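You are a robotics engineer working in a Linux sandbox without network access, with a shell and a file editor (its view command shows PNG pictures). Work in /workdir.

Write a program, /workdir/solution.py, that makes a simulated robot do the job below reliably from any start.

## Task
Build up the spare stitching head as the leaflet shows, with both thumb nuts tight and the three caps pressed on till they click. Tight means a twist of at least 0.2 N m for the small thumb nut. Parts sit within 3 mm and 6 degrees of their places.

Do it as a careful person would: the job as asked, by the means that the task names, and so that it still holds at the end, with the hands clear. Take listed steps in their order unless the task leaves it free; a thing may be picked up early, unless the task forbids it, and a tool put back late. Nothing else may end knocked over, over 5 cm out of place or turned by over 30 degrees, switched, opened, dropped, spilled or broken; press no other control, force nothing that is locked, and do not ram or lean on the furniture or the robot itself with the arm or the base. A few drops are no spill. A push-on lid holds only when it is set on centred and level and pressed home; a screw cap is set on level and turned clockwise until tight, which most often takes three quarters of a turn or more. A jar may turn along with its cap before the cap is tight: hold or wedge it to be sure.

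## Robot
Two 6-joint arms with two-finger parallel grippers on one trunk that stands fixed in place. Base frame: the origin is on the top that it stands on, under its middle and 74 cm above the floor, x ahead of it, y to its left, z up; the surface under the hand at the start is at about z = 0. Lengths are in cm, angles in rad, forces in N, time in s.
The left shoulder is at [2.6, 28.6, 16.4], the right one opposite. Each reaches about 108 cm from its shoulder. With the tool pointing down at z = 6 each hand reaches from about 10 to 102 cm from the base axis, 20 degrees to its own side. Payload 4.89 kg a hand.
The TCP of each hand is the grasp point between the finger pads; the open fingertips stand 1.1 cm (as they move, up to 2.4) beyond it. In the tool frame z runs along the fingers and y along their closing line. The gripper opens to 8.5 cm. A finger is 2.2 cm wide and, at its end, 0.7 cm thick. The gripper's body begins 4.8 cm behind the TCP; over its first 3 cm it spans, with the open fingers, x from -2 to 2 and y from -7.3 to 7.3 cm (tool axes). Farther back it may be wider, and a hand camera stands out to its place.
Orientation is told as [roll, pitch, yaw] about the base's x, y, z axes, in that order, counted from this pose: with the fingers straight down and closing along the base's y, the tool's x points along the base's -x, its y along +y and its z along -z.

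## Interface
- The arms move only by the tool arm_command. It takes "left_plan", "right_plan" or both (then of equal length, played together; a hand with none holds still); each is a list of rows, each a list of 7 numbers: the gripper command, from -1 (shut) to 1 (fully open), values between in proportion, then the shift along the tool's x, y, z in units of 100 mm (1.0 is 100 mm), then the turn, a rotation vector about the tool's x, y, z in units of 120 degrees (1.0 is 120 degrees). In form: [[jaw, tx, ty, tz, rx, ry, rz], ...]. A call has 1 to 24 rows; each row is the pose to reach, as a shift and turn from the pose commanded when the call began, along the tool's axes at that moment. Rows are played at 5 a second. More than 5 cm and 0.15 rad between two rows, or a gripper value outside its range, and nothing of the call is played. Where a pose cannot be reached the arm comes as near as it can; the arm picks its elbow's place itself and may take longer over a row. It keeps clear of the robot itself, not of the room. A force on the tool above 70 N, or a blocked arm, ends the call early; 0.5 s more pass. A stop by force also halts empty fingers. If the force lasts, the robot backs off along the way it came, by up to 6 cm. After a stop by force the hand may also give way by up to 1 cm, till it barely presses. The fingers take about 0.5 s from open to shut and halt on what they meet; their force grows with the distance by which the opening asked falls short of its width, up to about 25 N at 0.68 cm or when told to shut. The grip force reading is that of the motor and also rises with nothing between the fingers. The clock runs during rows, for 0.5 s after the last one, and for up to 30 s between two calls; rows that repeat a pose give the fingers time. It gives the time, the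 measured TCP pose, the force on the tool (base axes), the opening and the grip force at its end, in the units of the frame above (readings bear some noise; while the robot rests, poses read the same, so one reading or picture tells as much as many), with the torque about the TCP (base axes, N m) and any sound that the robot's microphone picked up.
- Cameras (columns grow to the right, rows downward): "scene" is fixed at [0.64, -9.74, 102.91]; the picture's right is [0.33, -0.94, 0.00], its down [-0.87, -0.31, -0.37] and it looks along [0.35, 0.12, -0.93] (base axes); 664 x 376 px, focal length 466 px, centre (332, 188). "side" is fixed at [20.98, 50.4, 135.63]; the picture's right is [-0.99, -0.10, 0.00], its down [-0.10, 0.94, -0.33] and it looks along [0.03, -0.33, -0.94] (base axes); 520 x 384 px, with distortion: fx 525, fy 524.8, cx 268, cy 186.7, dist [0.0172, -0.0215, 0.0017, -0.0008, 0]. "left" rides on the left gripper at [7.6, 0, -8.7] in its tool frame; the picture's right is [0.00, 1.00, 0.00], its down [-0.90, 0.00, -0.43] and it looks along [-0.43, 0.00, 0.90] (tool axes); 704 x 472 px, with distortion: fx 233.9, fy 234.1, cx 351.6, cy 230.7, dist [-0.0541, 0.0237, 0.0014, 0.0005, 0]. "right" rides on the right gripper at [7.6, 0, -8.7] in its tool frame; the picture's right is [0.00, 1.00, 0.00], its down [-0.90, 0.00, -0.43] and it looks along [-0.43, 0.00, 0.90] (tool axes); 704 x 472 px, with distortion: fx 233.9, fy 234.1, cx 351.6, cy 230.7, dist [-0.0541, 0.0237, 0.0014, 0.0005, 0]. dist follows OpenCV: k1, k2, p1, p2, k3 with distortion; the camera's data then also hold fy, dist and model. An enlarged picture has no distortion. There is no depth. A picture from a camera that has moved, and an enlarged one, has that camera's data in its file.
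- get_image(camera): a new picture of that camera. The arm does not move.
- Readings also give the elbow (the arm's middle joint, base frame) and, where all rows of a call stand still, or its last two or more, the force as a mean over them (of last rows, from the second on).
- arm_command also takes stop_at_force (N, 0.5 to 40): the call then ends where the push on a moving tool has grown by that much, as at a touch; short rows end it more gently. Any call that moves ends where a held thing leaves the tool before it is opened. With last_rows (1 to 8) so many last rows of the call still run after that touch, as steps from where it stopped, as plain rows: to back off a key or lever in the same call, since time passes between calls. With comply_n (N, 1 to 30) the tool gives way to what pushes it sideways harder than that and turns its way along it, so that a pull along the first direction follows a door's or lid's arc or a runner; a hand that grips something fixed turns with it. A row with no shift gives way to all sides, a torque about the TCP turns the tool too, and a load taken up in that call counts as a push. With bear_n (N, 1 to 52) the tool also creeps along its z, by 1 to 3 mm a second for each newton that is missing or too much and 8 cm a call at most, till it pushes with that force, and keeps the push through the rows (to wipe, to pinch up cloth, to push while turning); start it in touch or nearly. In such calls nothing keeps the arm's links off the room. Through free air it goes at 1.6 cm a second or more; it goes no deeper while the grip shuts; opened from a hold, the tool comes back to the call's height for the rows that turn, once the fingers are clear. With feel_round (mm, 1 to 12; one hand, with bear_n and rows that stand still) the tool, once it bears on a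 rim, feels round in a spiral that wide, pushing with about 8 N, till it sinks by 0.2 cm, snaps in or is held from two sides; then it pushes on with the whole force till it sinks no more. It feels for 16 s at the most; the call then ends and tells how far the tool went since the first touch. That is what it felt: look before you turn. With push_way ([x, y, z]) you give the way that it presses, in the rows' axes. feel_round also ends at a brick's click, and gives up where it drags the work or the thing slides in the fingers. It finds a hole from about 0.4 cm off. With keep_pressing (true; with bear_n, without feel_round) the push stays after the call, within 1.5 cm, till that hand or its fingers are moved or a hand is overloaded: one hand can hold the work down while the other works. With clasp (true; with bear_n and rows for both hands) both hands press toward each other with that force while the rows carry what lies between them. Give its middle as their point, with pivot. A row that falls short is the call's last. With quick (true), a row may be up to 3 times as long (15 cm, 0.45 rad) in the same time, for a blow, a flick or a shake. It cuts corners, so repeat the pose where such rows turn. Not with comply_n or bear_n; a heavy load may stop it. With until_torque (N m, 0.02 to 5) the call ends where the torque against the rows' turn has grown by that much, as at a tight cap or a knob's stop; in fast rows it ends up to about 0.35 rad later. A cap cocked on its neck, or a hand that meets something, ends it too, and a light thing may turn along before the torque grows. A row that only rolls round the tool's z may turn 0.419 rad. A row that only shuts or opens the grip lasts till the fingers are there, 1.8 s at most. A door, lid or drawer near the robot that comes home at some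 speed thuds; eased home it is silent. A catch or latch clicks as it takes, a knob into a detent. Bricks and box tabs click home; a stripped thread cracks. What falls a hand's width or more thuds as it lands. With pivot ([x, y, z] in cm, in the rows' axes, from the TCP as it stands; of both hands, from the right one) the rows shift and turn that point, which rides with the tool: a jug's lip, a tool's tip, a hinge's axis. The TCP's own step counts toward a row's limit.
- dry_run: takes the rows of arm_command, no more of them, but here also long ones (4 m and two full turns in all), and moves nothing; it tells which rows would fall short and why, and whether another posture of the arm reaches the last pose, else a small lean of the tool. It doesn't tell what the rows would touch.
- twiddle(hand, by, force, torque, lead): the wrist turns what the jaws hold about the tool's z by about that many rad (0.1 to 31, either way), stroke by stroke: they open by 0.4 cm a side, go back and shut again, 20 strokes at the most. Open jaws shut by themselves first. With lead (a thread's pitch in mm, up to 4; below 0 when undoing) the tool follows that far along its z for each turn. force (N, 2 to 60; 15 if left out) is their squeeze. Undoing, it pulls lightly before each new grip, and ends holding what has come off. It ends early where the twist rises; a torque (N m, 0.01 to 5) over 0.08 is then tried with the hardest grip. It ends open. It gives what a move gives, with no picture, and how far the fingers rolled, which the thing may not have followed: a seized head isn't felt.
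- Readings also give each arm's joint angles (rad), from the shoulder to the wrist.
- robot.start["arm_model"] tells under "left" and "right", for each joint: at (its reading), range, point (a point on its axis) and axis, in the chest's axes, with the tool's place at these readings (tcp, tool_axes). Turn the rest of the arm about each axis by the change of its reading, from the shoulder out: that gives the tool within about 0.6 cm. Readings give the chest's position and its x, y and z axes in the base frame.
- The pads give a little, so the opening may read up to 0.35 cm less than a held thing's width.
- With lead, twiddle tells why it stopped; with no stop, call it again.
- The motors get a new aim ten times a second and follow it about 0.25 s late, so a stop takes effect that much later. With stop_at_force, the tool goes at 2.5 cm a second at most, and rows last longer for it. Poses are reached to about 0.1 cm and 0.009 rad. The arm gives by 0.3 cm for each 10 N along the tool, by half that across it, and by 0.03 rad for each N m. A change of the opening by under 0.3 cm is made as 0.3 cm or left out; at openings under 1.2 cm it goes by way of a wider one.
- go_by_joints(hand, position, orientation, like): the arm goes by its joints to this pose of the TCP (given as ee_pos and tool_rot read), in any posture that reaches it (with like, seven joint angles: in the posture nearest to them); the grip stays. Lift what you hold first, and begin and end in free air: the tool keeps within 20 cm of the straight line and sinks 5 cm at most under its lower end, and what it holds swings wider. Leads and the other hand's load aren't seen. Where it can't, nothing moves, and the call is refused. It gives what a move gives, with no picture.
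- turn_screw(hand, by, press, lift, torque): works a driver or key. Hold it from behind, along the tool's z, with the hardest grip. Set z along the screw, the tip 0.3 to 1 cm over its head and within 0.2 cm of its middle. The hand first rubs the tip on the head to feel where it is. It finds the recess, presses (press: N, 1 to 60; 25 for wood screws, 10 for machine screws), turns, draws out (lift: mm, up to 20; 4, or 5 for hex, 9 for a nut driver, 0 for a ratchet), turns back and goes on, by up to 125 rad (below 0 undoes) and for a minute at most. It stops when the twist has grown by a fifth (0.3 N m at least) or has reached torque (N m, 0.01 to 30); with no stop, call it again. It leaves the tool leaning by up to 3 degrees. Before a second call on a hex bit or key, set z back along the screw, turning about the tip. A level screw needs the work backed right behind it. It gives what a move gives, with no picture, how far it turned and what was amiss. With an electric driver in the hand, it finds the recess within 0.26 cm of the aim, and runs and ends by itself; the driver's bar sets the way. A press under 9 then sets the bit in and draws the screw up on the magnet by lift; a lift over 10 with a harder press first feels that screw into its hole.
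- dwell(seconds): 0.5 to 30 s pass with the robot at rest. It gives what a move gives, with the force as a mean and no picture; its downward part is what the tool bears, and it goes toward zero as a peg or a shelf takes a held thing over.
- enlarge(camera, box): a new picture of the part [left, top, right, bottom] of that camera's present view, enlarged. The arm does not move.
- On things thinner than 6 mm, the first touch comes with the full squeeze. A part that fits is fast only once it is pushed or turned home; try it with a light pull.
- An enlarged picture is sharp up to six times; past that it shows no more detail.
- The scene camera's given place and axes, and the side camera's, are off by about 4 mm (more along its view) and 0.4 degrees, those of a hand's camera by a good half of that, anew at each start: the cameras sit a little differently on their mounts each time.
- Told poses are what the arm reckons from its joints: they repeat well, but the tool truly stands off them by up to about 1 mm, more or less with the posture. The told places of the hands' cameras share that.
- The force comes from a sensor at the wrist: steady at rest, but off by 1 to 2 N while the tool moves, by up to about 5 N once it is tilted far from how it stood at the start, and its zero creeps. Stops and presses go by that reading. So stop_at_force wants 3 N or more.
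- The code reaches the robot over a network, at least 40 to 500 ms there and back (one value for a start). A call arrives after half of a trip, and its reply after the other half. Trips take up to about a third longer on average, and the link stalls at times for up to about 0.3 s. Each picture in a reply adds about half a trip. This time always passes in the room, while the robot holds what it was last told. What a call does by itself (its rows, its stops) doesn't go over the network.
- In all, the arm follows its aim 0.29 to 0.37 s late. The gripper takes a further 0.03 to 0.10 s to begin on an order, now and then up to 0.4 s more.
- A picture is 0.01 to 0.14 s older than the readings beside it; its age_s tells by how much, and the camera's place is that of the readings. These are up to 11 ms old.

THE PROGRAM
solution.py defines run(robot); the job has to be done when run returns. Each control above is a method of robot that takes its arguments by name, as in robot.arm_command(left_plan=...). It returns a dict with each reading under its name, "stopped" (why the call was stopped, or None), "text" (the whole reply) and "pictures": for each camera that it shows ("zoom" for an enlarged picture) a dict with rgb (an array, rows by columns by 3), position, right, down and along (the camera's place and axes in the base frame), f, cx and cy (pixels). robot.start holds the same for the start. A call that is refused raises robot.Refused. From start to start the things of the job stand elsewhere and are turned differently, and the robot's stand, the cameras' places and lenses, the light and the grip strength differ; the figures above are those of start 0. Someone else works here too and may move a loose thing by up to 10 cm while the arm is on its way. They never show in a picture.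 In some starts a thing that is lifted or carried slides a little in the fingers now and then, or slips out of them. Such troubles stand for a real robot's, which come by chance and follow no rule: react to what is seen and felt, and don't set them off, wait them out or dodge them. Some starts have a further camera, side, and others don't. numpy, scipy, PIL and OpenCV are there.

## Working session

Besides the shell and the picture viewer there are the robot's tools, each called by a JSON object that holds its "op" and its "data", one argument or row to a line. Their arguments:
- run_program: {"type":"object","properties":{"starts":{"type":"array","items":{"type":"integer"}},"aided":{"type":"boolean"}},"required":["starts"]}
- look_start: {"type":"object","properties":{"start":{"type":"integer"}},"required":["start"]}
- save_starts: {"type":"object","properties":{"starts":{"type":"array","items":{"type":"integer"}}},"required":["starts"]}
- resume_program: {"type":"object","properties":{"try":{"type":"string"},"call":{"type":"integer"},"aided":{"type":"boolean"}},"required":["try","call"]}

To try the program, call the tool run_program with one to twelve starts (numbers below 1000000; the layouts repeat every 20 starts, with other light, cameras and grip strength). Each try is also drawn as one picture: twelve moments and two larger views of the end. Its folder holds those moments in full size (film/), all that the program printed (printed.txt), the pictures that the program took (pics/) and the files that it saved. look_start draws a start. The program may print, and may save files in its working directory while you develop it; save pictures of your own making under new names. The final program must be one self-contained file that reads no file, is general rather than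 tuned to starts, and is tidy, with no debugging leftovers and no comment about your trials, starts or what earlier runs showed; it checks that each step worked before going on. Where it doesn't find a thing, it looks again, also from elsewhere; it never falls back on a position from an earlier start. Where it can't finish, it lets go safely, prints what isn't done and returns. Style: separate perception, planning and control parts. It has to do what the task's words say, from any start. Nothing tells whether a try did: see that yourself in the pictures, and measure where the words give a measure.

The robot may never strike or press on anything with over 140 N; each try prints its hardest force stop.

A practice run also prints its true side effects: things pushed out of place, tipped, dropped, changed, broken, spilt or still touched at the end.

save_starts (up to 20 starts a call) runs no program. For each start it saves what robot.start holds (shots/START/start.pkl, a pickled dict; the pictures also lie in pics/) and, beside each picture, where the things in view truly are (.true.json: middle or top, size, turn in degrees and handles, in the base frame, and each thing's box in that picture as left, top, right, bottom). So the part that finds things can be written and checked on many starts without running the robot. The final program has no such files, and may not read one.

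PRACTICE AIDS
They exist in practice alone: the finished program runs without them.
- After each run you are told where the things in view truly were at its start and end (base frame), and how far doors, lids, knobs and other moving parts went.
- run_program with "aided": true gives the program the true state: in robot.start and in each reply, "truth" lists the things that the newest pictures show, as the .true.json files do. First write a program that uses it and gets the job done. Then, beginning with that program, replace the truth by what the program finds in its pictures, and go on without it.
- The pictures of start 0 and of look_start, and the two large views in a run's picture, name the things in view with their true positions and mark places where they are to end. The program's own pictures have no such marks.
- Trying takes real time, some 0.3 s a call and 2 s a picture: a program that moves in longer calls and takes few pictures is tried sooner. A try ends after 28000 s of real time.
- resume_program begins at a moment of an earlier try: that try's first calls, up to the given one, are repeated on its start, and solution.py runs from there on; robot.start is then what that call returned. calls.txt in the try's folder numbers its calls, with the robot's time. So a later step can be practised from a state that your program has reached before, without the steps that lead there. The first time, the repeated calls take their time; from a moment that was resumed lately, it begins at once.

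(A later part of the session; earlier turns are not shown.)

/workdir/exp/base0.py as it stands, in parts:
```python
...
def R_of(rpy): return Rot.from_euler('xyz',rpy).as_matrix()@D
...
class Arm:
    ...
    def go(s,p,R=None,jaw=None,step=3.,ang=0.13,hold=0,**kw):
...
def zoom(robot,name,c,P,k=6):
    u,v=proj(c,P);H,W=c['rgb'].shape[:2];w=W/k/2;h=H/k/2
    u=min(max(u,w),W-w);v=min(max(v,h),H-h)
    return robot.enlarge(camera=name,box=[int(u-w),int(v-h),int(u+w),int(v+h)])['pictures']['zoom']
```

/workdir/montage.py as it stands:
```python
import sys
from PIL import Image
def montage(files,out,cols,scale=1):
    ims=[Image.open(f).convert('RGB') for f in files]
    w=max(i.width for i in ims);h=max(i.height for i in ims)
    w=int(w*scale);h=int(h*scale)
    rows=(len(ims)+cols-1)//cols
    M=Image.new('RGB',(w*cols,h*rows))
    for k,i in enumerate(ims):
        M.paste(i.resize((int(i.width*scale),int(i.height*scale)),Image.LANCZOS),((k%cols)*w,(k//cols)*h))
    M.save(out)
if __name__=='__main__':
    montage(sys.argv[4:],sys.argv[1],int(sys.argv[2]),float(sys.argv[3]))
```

{"op": "run_program", "data": {
  "starts": [0]
}}

```text
start 0: the program ran to its end; ended at 23 s after 29 calls; force stops 0; side effects: none; picture: runs/003_start0/film.png
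truly, at the start (base frame, cm): stitching head body middle [27.1, 8.0, 5.0], turned -90.0 degrees; black bender bar middle [44.9, 39.7, 1.9], turned 34.0 degrees; blue driver bar middle [34.6, 35.7, 2.7], turned -109.0 degrees; yellow crank arm middle [45.9, 12.2, 2.6], turned 175.0 degrees; bronze drive link middle [22.1, 35.0, 2.3], turned -90.0 degrees; steel feed roller middle [42.5, -6.0, 1.9], turned 149.0 degrees; steel feed roller middle [48.8, -22.6, 1.6], turned 61.0 degrees; white wire roller middle [47.1, 4.8, 1.8], turned -89.0 degrees; white wire roller middle [49.9, -26.3, 0.8], turned -88.0 degrees; white wire roller middle [26.7, -24.2, 1.8], turned -164.0 degrees; green face plate middle [28.6, 35.0, 2.3], turned -90.0 degrees; wire swivel middle [46.3, 17.3, 2.4], turned -154.0 degrees; red crank cap middle [36.1, -2.7, 1.8], turned -164.0 degrees; black roller cap middle [15.1, -26.5, 0.6], turned 105.0 degrees; small thumb nut middle [42.0, -29.3, 1.9], turned -180.0 degrees; black roller cap middle [20.7, -10.4, 1.8], turned -168.0 degrees
truly, at the end (base frame, cm): stitching head body middle [27.1, 8.0, 5.0], turned -90.0 degrees; black bender bar middle [44.9, 39.7, 1.9], turned 34.0 degrees; blue driver bar middle [34.6, 35.7, 2.7], turned -109.0 degrees; yellow crank arm middle [45.9, 12.2, 2.6], turned 175.0 degrees; bronze drive link middle [22.1, 35.0, 2.3], turned -90.0 degrees; steel feed roller middle [42.5, -6.0, 1.9], turned 149.0 degrees; steel feed roller middle [48.8, -22.6, 1.6], turned 61.0 degrees; white wire roller middle [47.1, 4.8, 1.8], turned -89.0 degrees; white wire roller middle [49.9, -26.3, 0.8], turned -88.0 degrees; white wire roller middle [26.7, -24.2, 1.8], turned -164.0 degrees; green face plate middle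 [28.6, 35.0, 2.3], turned -90.0 degrees; wire swivel middle [46.3, 17.3, 2.4], turned -154.0 degrees; red crank cap middle [36.1, -2.7, 1.8], turned -164.0 degrees; black roller cap middle [15.1, -26.5, 0.6], turned 105.0 degrees; small thumb nut middle [42.0, -29.3, 1.9], turned -180.0 degrees; black roller cap middle [20.7, -10.4, 1.8], turned -168.0 degrees
```

```bash
cd /workdir; ls runs/003_start0/pics/*zoom.png | wc -l; cat > rot.py <<'E'
import sys
from PIL import Image
from montage import montage
out,cols,sc=sys.argv[1],int(sys.argv[2]),float(sys.argv[3])
fs=[]
for i,f in enumerate(sys.argv[4:]):
    Image.open(f).rotate(180).save(f'/tmp/r{i}.png');fs.append(f'/tmp/r{i}.png')
montage(fs,out,cols,sc)
E
F=(runs/003_start0/pics/*zoom.png); python3 rot.py v/a.png 3 0.95 ${F[@]:0:9}; python3 rot.py v/b.png 3 0.95 ${F[@]:10:10}
```

```text
20
```

View /workdir/v/a.png

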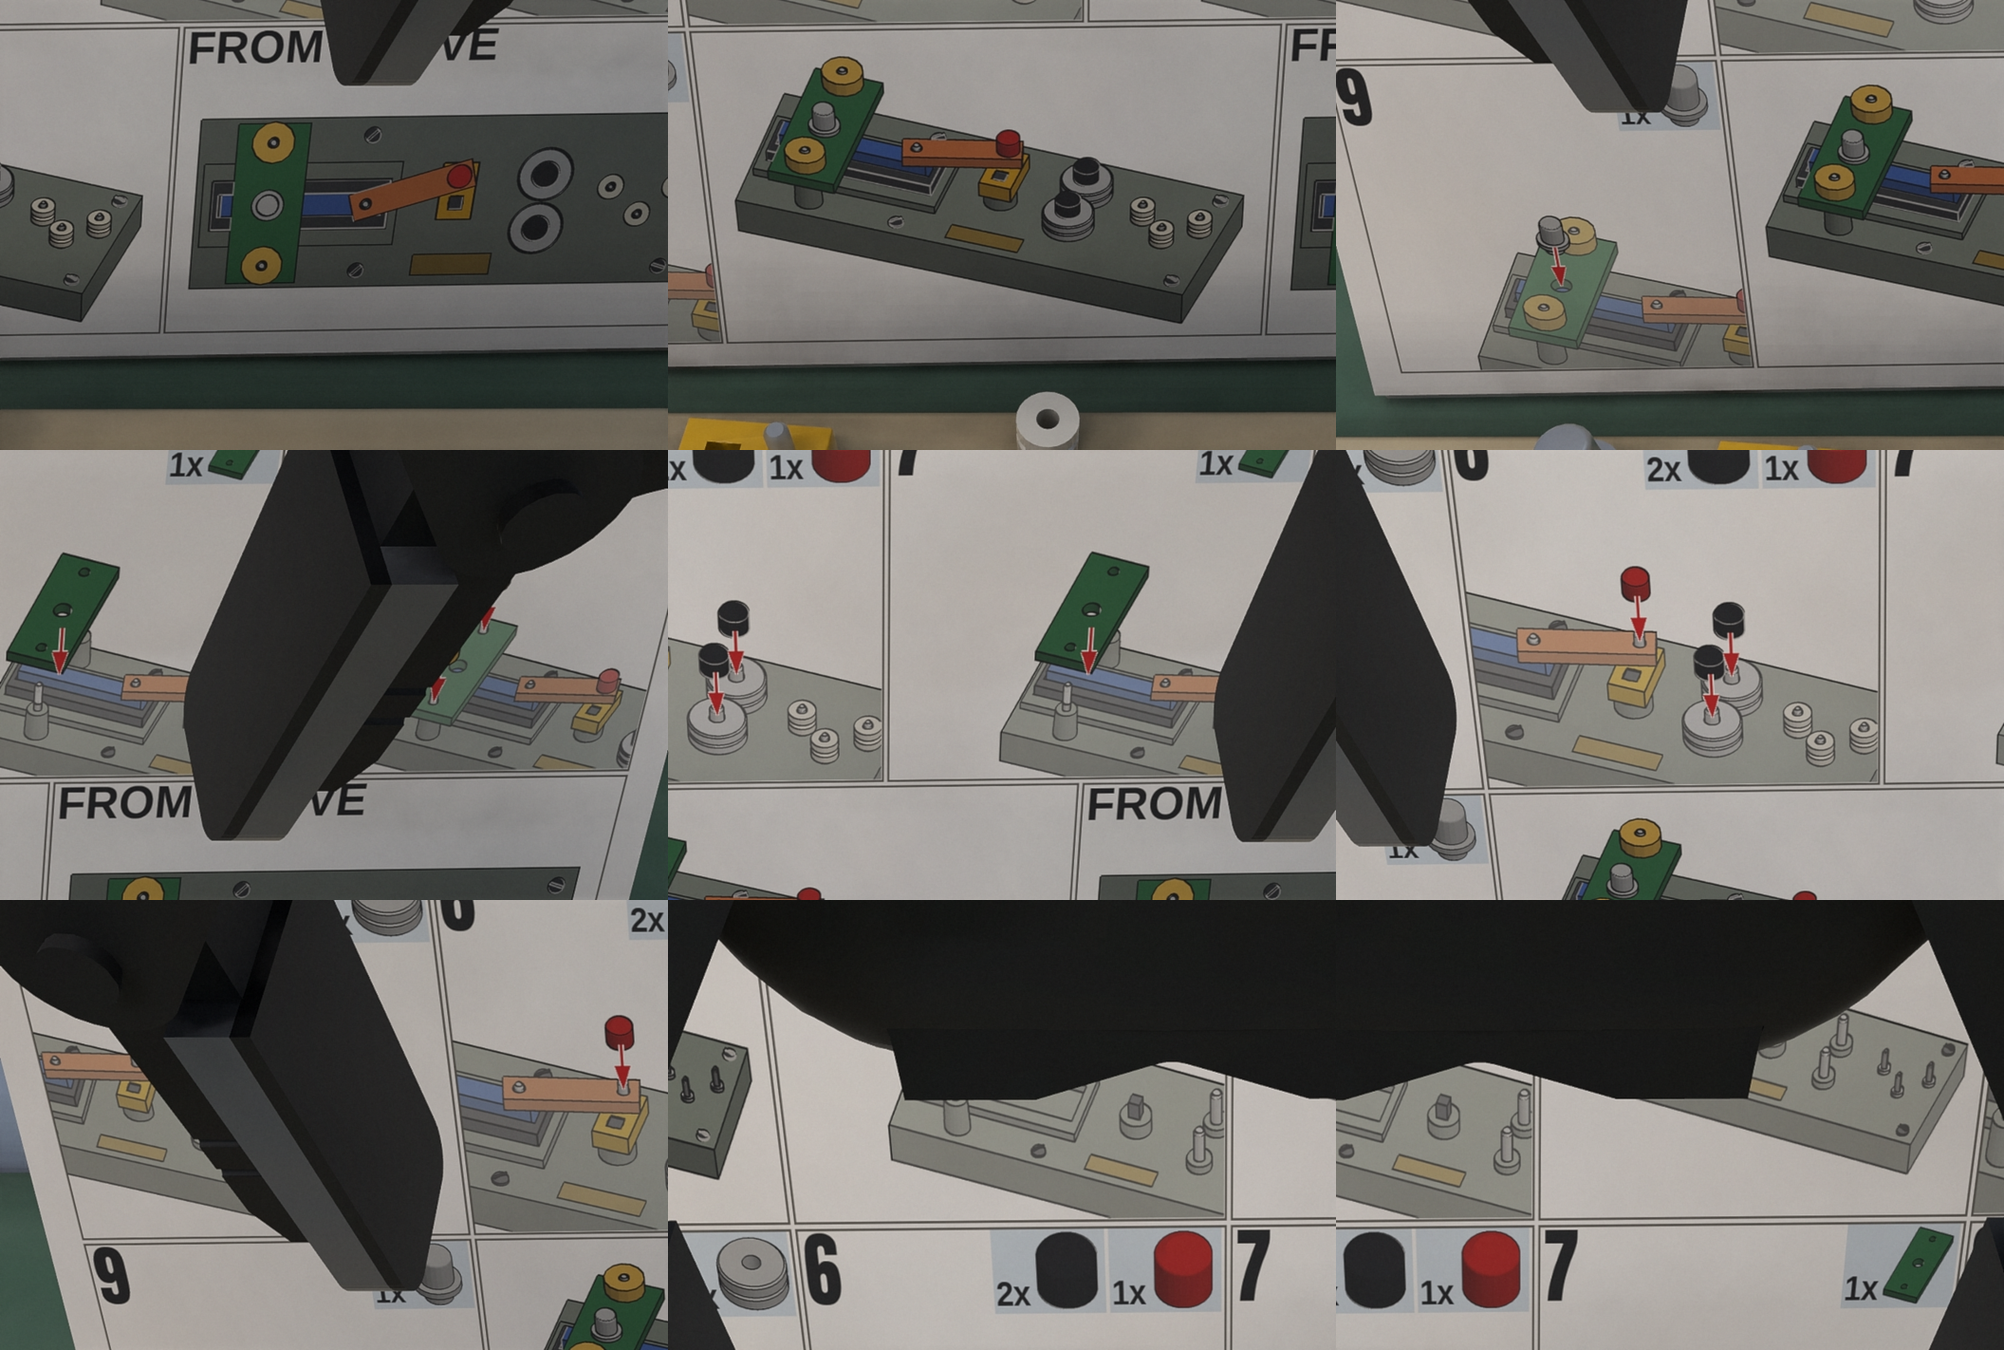

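View /workdir/v/b.png

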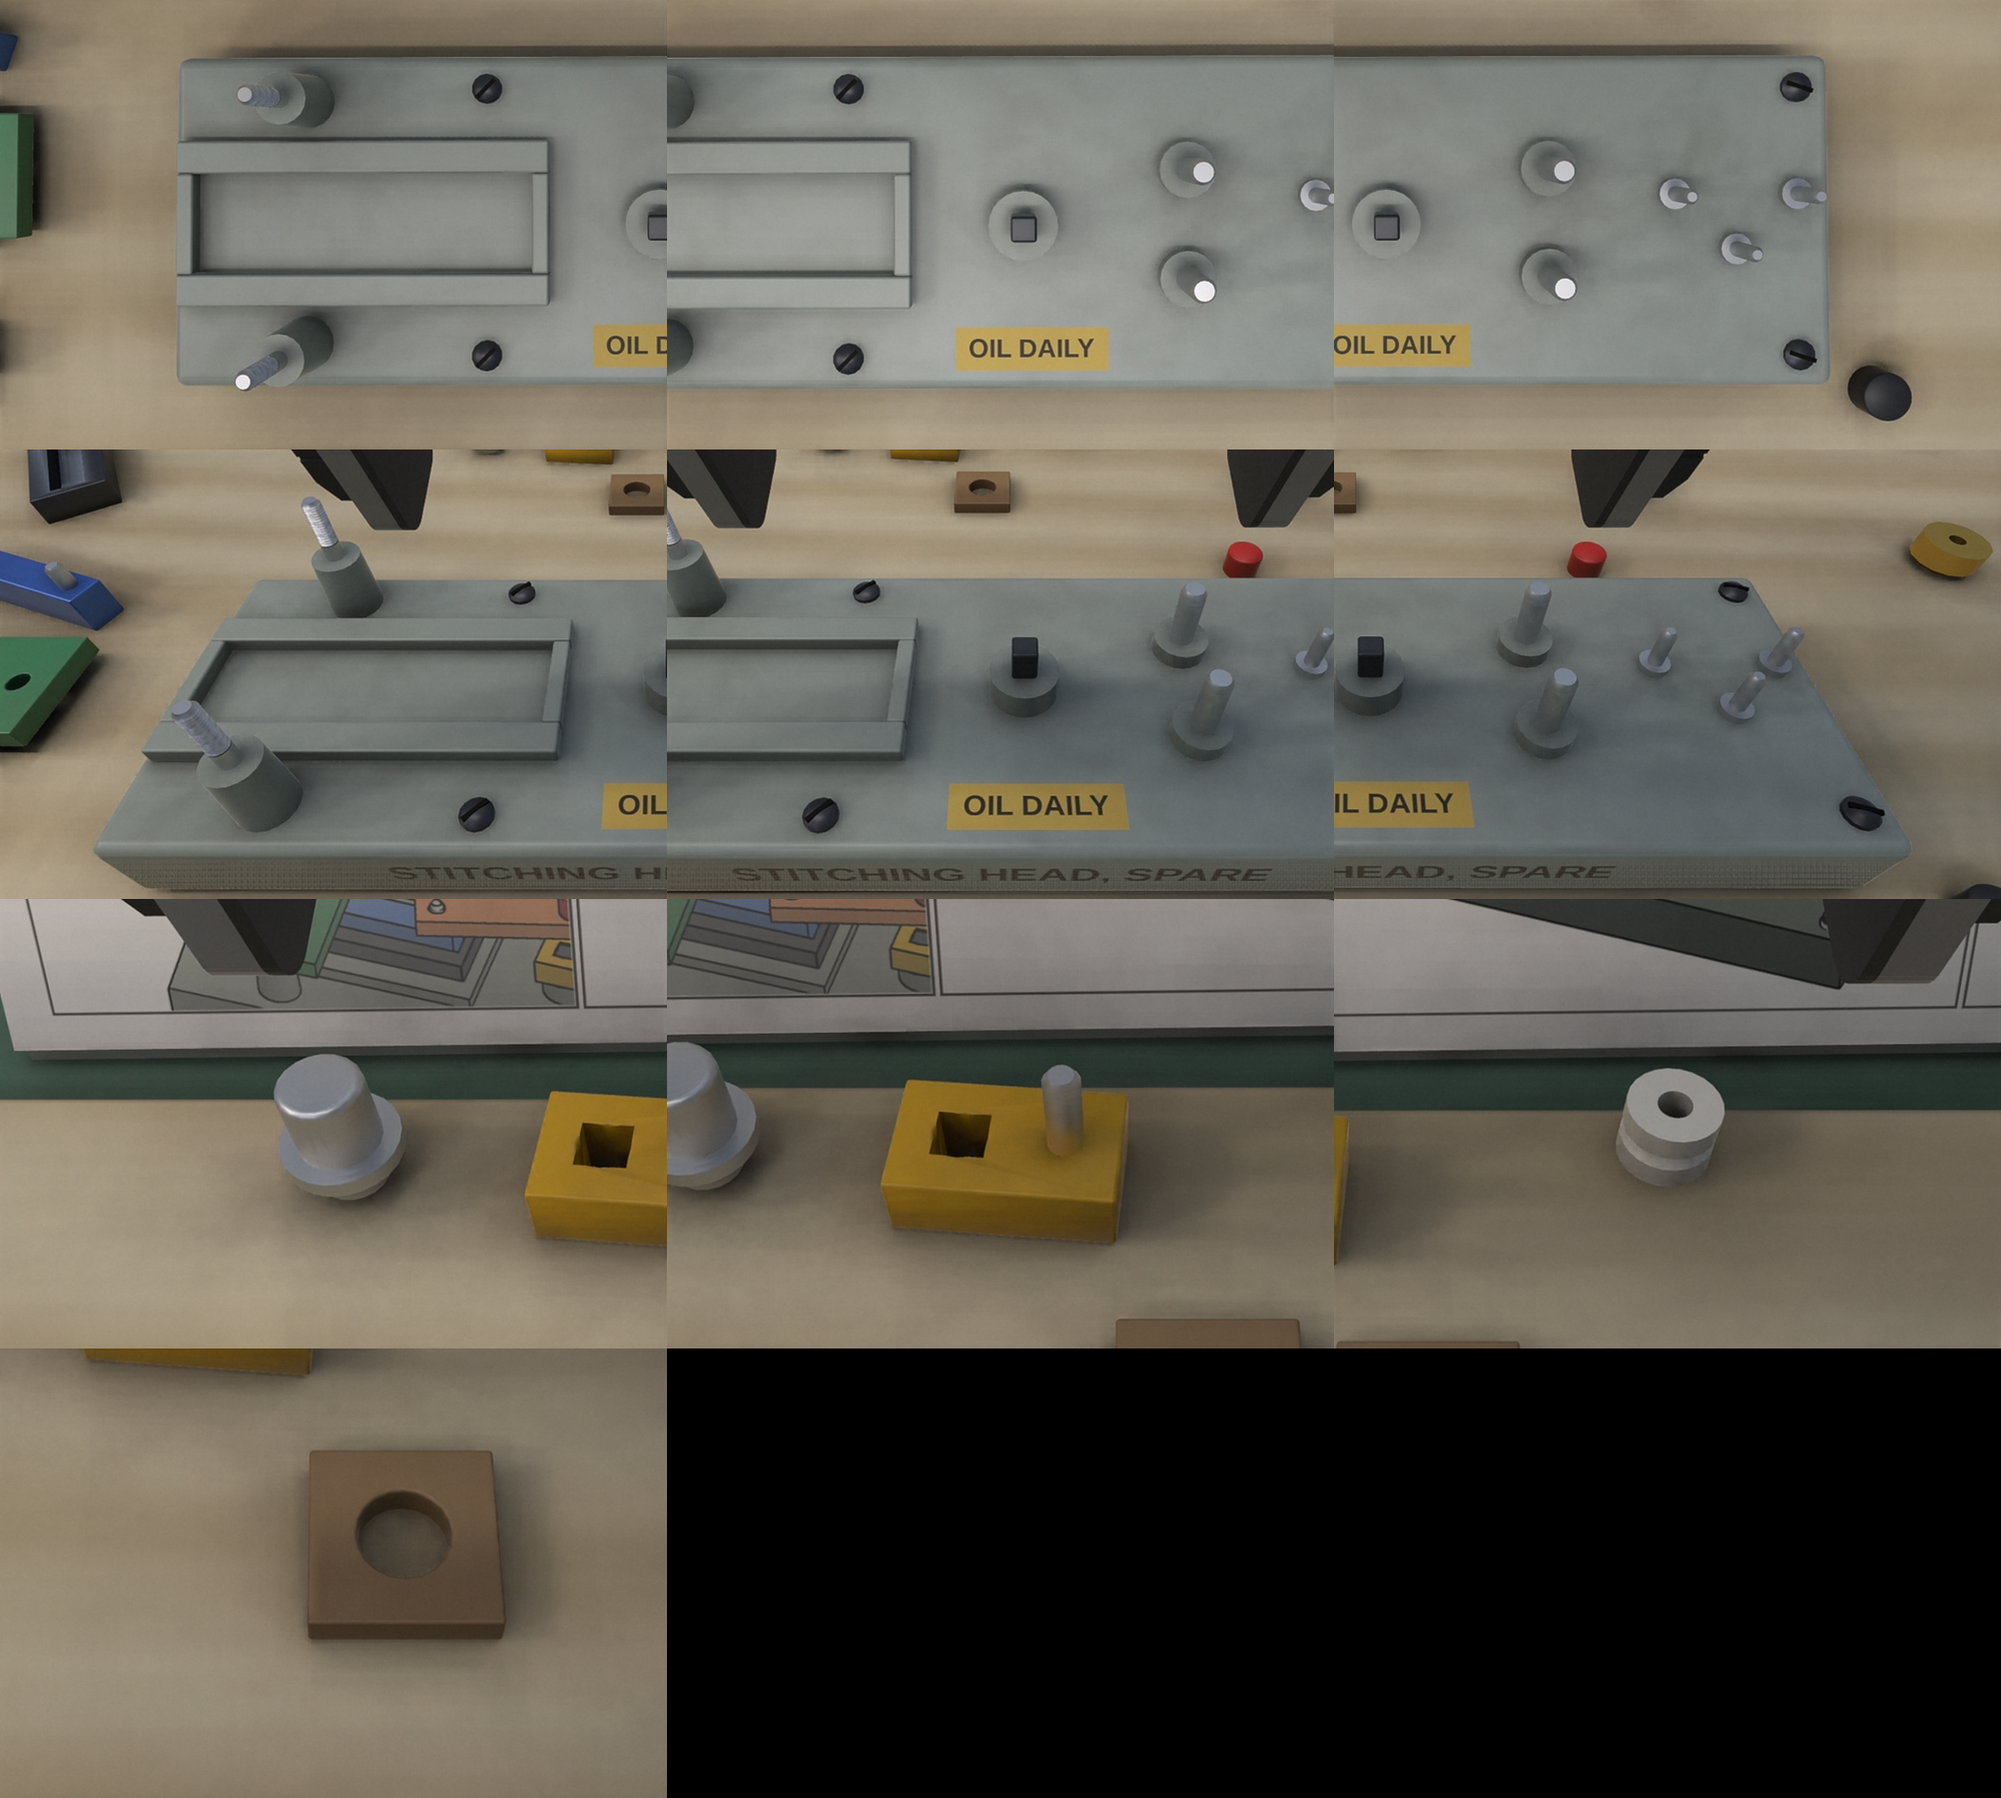

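```bash
cd /workdir; cat exp/base0.py > solution.py; cat >> solution.py <<'E'
def run(robot):
    L=Arm(robot,'left');Rr=Arm(robot,'right')
    log=[]
    def view(A,tag,P,yaw,h,ks,pitch=0,off=0):
        R=R_of([0,pitch,yaw]);p=np.array(P,float)-R[:,2]*h+R[:,0]*off
        # camera axis passes near P
        d=A.go(p,R,step=4,ang=.145,hold=2)
        c=robot.get_image(camera=A.h)['pictures'][A.h]
        log.append((tag,A.h,d[A.h+'_ee_pos'],d[A.h+'_tool_rot'],c))
        for Q,k in ks:
            log.append((tag,A.h,d[A.h+'_ee_pos'],d[A.h+'_tool_rot'],zoom(robot,A.h,c,Q,k)))
    L.go([30,45,35])
    B=np.array([27.1,8,4])
    for yaw in (0,1.2,2.4,1.2,0,-1.1,-2.0):
        for dy in (7,-7):
            P=B+[0,dy,0]
            view(Rr,'body',P,yaw,11,[(P,2.5)],off=1)
    for pitch,yaw in ((-0.5,0),(0.4,0),(-0.5,1.5),(0.4,1.5)):
        for dy in (7,-7):
            P=B+[0,dy,0]
            view(Rr,'body',P,yaw,12,[(P,2.5)],pitch=pitch,off=1)
    Rr.go([30,-10,20],R_of([0,0,0]))
    for t in robot.start['truth']:
        P=np.array(t['centre'])
        if P[1]<20 and 'body' not in t['name']:
            for yaw,pitch in ((0,0),(1.3,-0.3),(-0.8,0.)):
                Rr.go([Rr.p[0],Rr.p[1],14])
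                view(Rr,t['name'],P,yaw,11 if P[0]<44 or yaw==0 else 14,[(P,6)],pitch=pitch,off=-1)
    Rr.go([Rr.p[0],Rr.p[1],20]);Rr.go([30,-30,30],R_of([0,0,0]))
    for t in robot.start['truth']:
        P=np.array(t['centre'])
        if P[1]>20:
            for yaw,pitch in ((0,0),(1.3,-0.2),(-1.2,0.),(0,0.4)):
                view(L,t['name'],P,yaw,11,[(P,3.5)],pitch=pitch,off=-1)
    pickle.dump(log,open('log.pkl','wb'))
E
```

```text
(no output)
```

{"op": "run_program", "data": {
  "starts": [0],
  "aided": true
}}

```text
start 0: the program ran to its end; ended at 325 s after 250 calls; force stops 0; side effects: none; picture: runs/004_start0/film.png
truly, at the start (base frame, cm): stitching head body middle [27.1, 8.0, 5.0], turned -90.0 degrees; black bender bar middle [44.9, 39.7, 1.9], turned 34.0 degrees; blue driver bar middle [34.6, 35.7, 2.7], turned -109.0 degrees; yellow crank arm middle [45.9, 12.2, 2.6], turned 175.0 degrees; bronze drive link middle [22.1, 35.0, 2.3], turned -90.0 degrees; steel feed roller middle [42.5, -6.0, 1.9], turned 149.0 degrees; steel feed roller middle [48.8, -22.6, 1.6], turned 61.0 degrees; white wire roller middle [47.1, 4.8, 1.8], turned -89.0 degrees; white wire roller middle [49.9, -26.3, 0.8], turned -88.0 degrees; white wire roller middle [26.7, -24.2, 1.8], turned -164.0 degrees; green face plate middle [28.6, 35.0, 2.3], turned -90.0 degrees; wire swivel middle [46.3, 17.3, 2.4], turned -154.0 degrees; red crank cap middle [36.1, -2.7, 1.8], turned -164.0 degrees; black roller cap middle [15.1, -26.5, 0.6], turned 105.0 degrees; small thumb nut middle [42.0, -29.3, 1.9], turned -180.0 degrees; black roller cap middle [20.7, -10.4, 1.8], turned -168.0 degrees
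truly, at the end (base frame, cm): stitching head body middle [27.1, 8.0, 5.0], turned -90.0 degrees; black bender bar middle [44.9, 39.7, 1.9], turned 34.0 degrees; blue driver bar middle [34.6, 35.7, 2.7], turned -109.0 degrees; yellow crank arm middle [45.9, 12.2, 2.6], turned 175.0 degrees; bronze drive link middle [22.1, 35.0, 2.3], turned -90.0 degrees; steel feed roller middle [42.5, -6.0, 1.9], turned 149.0 degrees; steel feed roller middle [48.8, -22.6, 1.6], turned 61.0 degrees; white wire roller middle [47.1, 4.8, 1.8], turned -89.0 degrees; white wire roller middle [49.9, -26.3, 0.8], turned -88.0 degrees; white wire roller middle [26.7, -24.2, 1.8], turned -164.0 degrees; green face plate middle [28.6, 35.0, 2.3], turned -90.0 degrees; wire swivel middle [46.3, 17.3, 2.4], turned -154.0 degrees; red crank cap middle [36.1, -2.7, 1.8], turned -164.0 degrees; black roller cap middle [15.1, -26.5, 0.6], turned 105.0 degrees; small thumb nut middle [42.0, -29.3, 1.9], turned -180.0 degrees; black roller cap middle [20.7, -10.4, 1.8], turned -168.0 degrees
stopped stopped in row 12 (right hand): the arm was blocked (hand on something outside); the commanded pose is now the measured one
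```

```bash
cd /workdir; python3 -c "import cv2,scipy,numpy;print(cv2.__version__,scipy.__version__,numpy.__version__)"; pip list 2>/dev/null; which gcc g++
```

```text
4.12.0 1.16.1 2.3.5which: no gcc in (/usr/local/sbin:/usr/local/bin:/usr/sbin:/usr/bin:/sbin:/bin)
which: no g++ in (/usr/local/sbin:/usr/local/bin:/usr/sbin:/usr/bin:/sbin:/bin)
```

```bash
cd /workdir; python3 - <<'E'
import pickle,numpy as np,cv2
L=pickle.load(open('runs/004_start0/log.pkl','rb'))
Z=[(i,l) for i,l in enumerate(L) if 'dist' not in l[4]]
print([(i,l[0][:9]) for i,l in Z if l[0]!='body'])
ims=[]
for i,l in Z:
    if l[0]!='body' and l[1]=='right':
        im=l[4]['rgb'];im=im[237-190:237+190,352-190:352+190]
        im=cv2.resize(im,(200,200),interpolation=cv2.INTER_AREA)[::-1,::-1].copy();cv2.putText(im,str(i),(2,14),0,.5,(255,0,255),1);ims.append(im)
while len(ims)%9: ims.append(ims[0]*0)
M=np.vstack([np.hstack(ims[k:k+9]) for k in range(0,len(ims),9)]);cv2.imwrite('v/a.png',M[...,::-1])
ims=[]
for i,l in Z:
    if l[0]!='body' and l[1]=='left':
        im=cv2.resize(l[4]['rgb'],(450,302),interpolation=cv2.INTER_AREA)[::-1,::-1].copy();cv2.putText(im,str(i),(2,14),0,.5,(255,0,255),1);ims.append(im)
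M=np.vstack([np.hstack(ims[k:k+4]) for k in range(0,len(ims),4)]);cv2.imwrite('v/b.png',M[...,::-1])
E
```

```text
[(45, 'yellow cr'), (47, 'yellow cr'), (49, 'yellow cr'), (51, 'steel fee'), (53, 'steel fee'), (55, 'steel fee'), (57, 'steel fee'), (59, 'steel fee'), (61, 'steel fee'), (63, 'white wir'), (65, 'white wir'), (67, 'white wir'), (69, 'white wir'), (71, 'white wir'), (73, 'white wir'), (75, 'white wir'), (77, 'white wir'), (79, 'white wir'), (81, 'wire swiv'), (83, 'wire swiv'), (85, 'wire swiv'), (87, 'red crank'), (89, 'red crank'), (91, 'red crank'), (93, 'black rol'), (95, 'black rol'), (97, 'black rol'), (99, 'small thu'), (101, 'small thu'), (103, 'small thu'), (105, 'black rol'), (107, 'black rol'), (109, 'black rol'), (111, 'black ben'), (113, 'black ben'), (115, 'black ben'), (117, 'black ben'), (119, 'blue driv'), (121, 'blue driv'), (123, 'blue driv'), (125, 'blue driv'), (127, 'bronze dr'), (129, 'bronze dr'), (131, 'bronze dr'), (133, 'bronze dr'), (135, 'green fac'), (137, 'green fac'), (139, 'green fac'), (141, 'green fac')]
```

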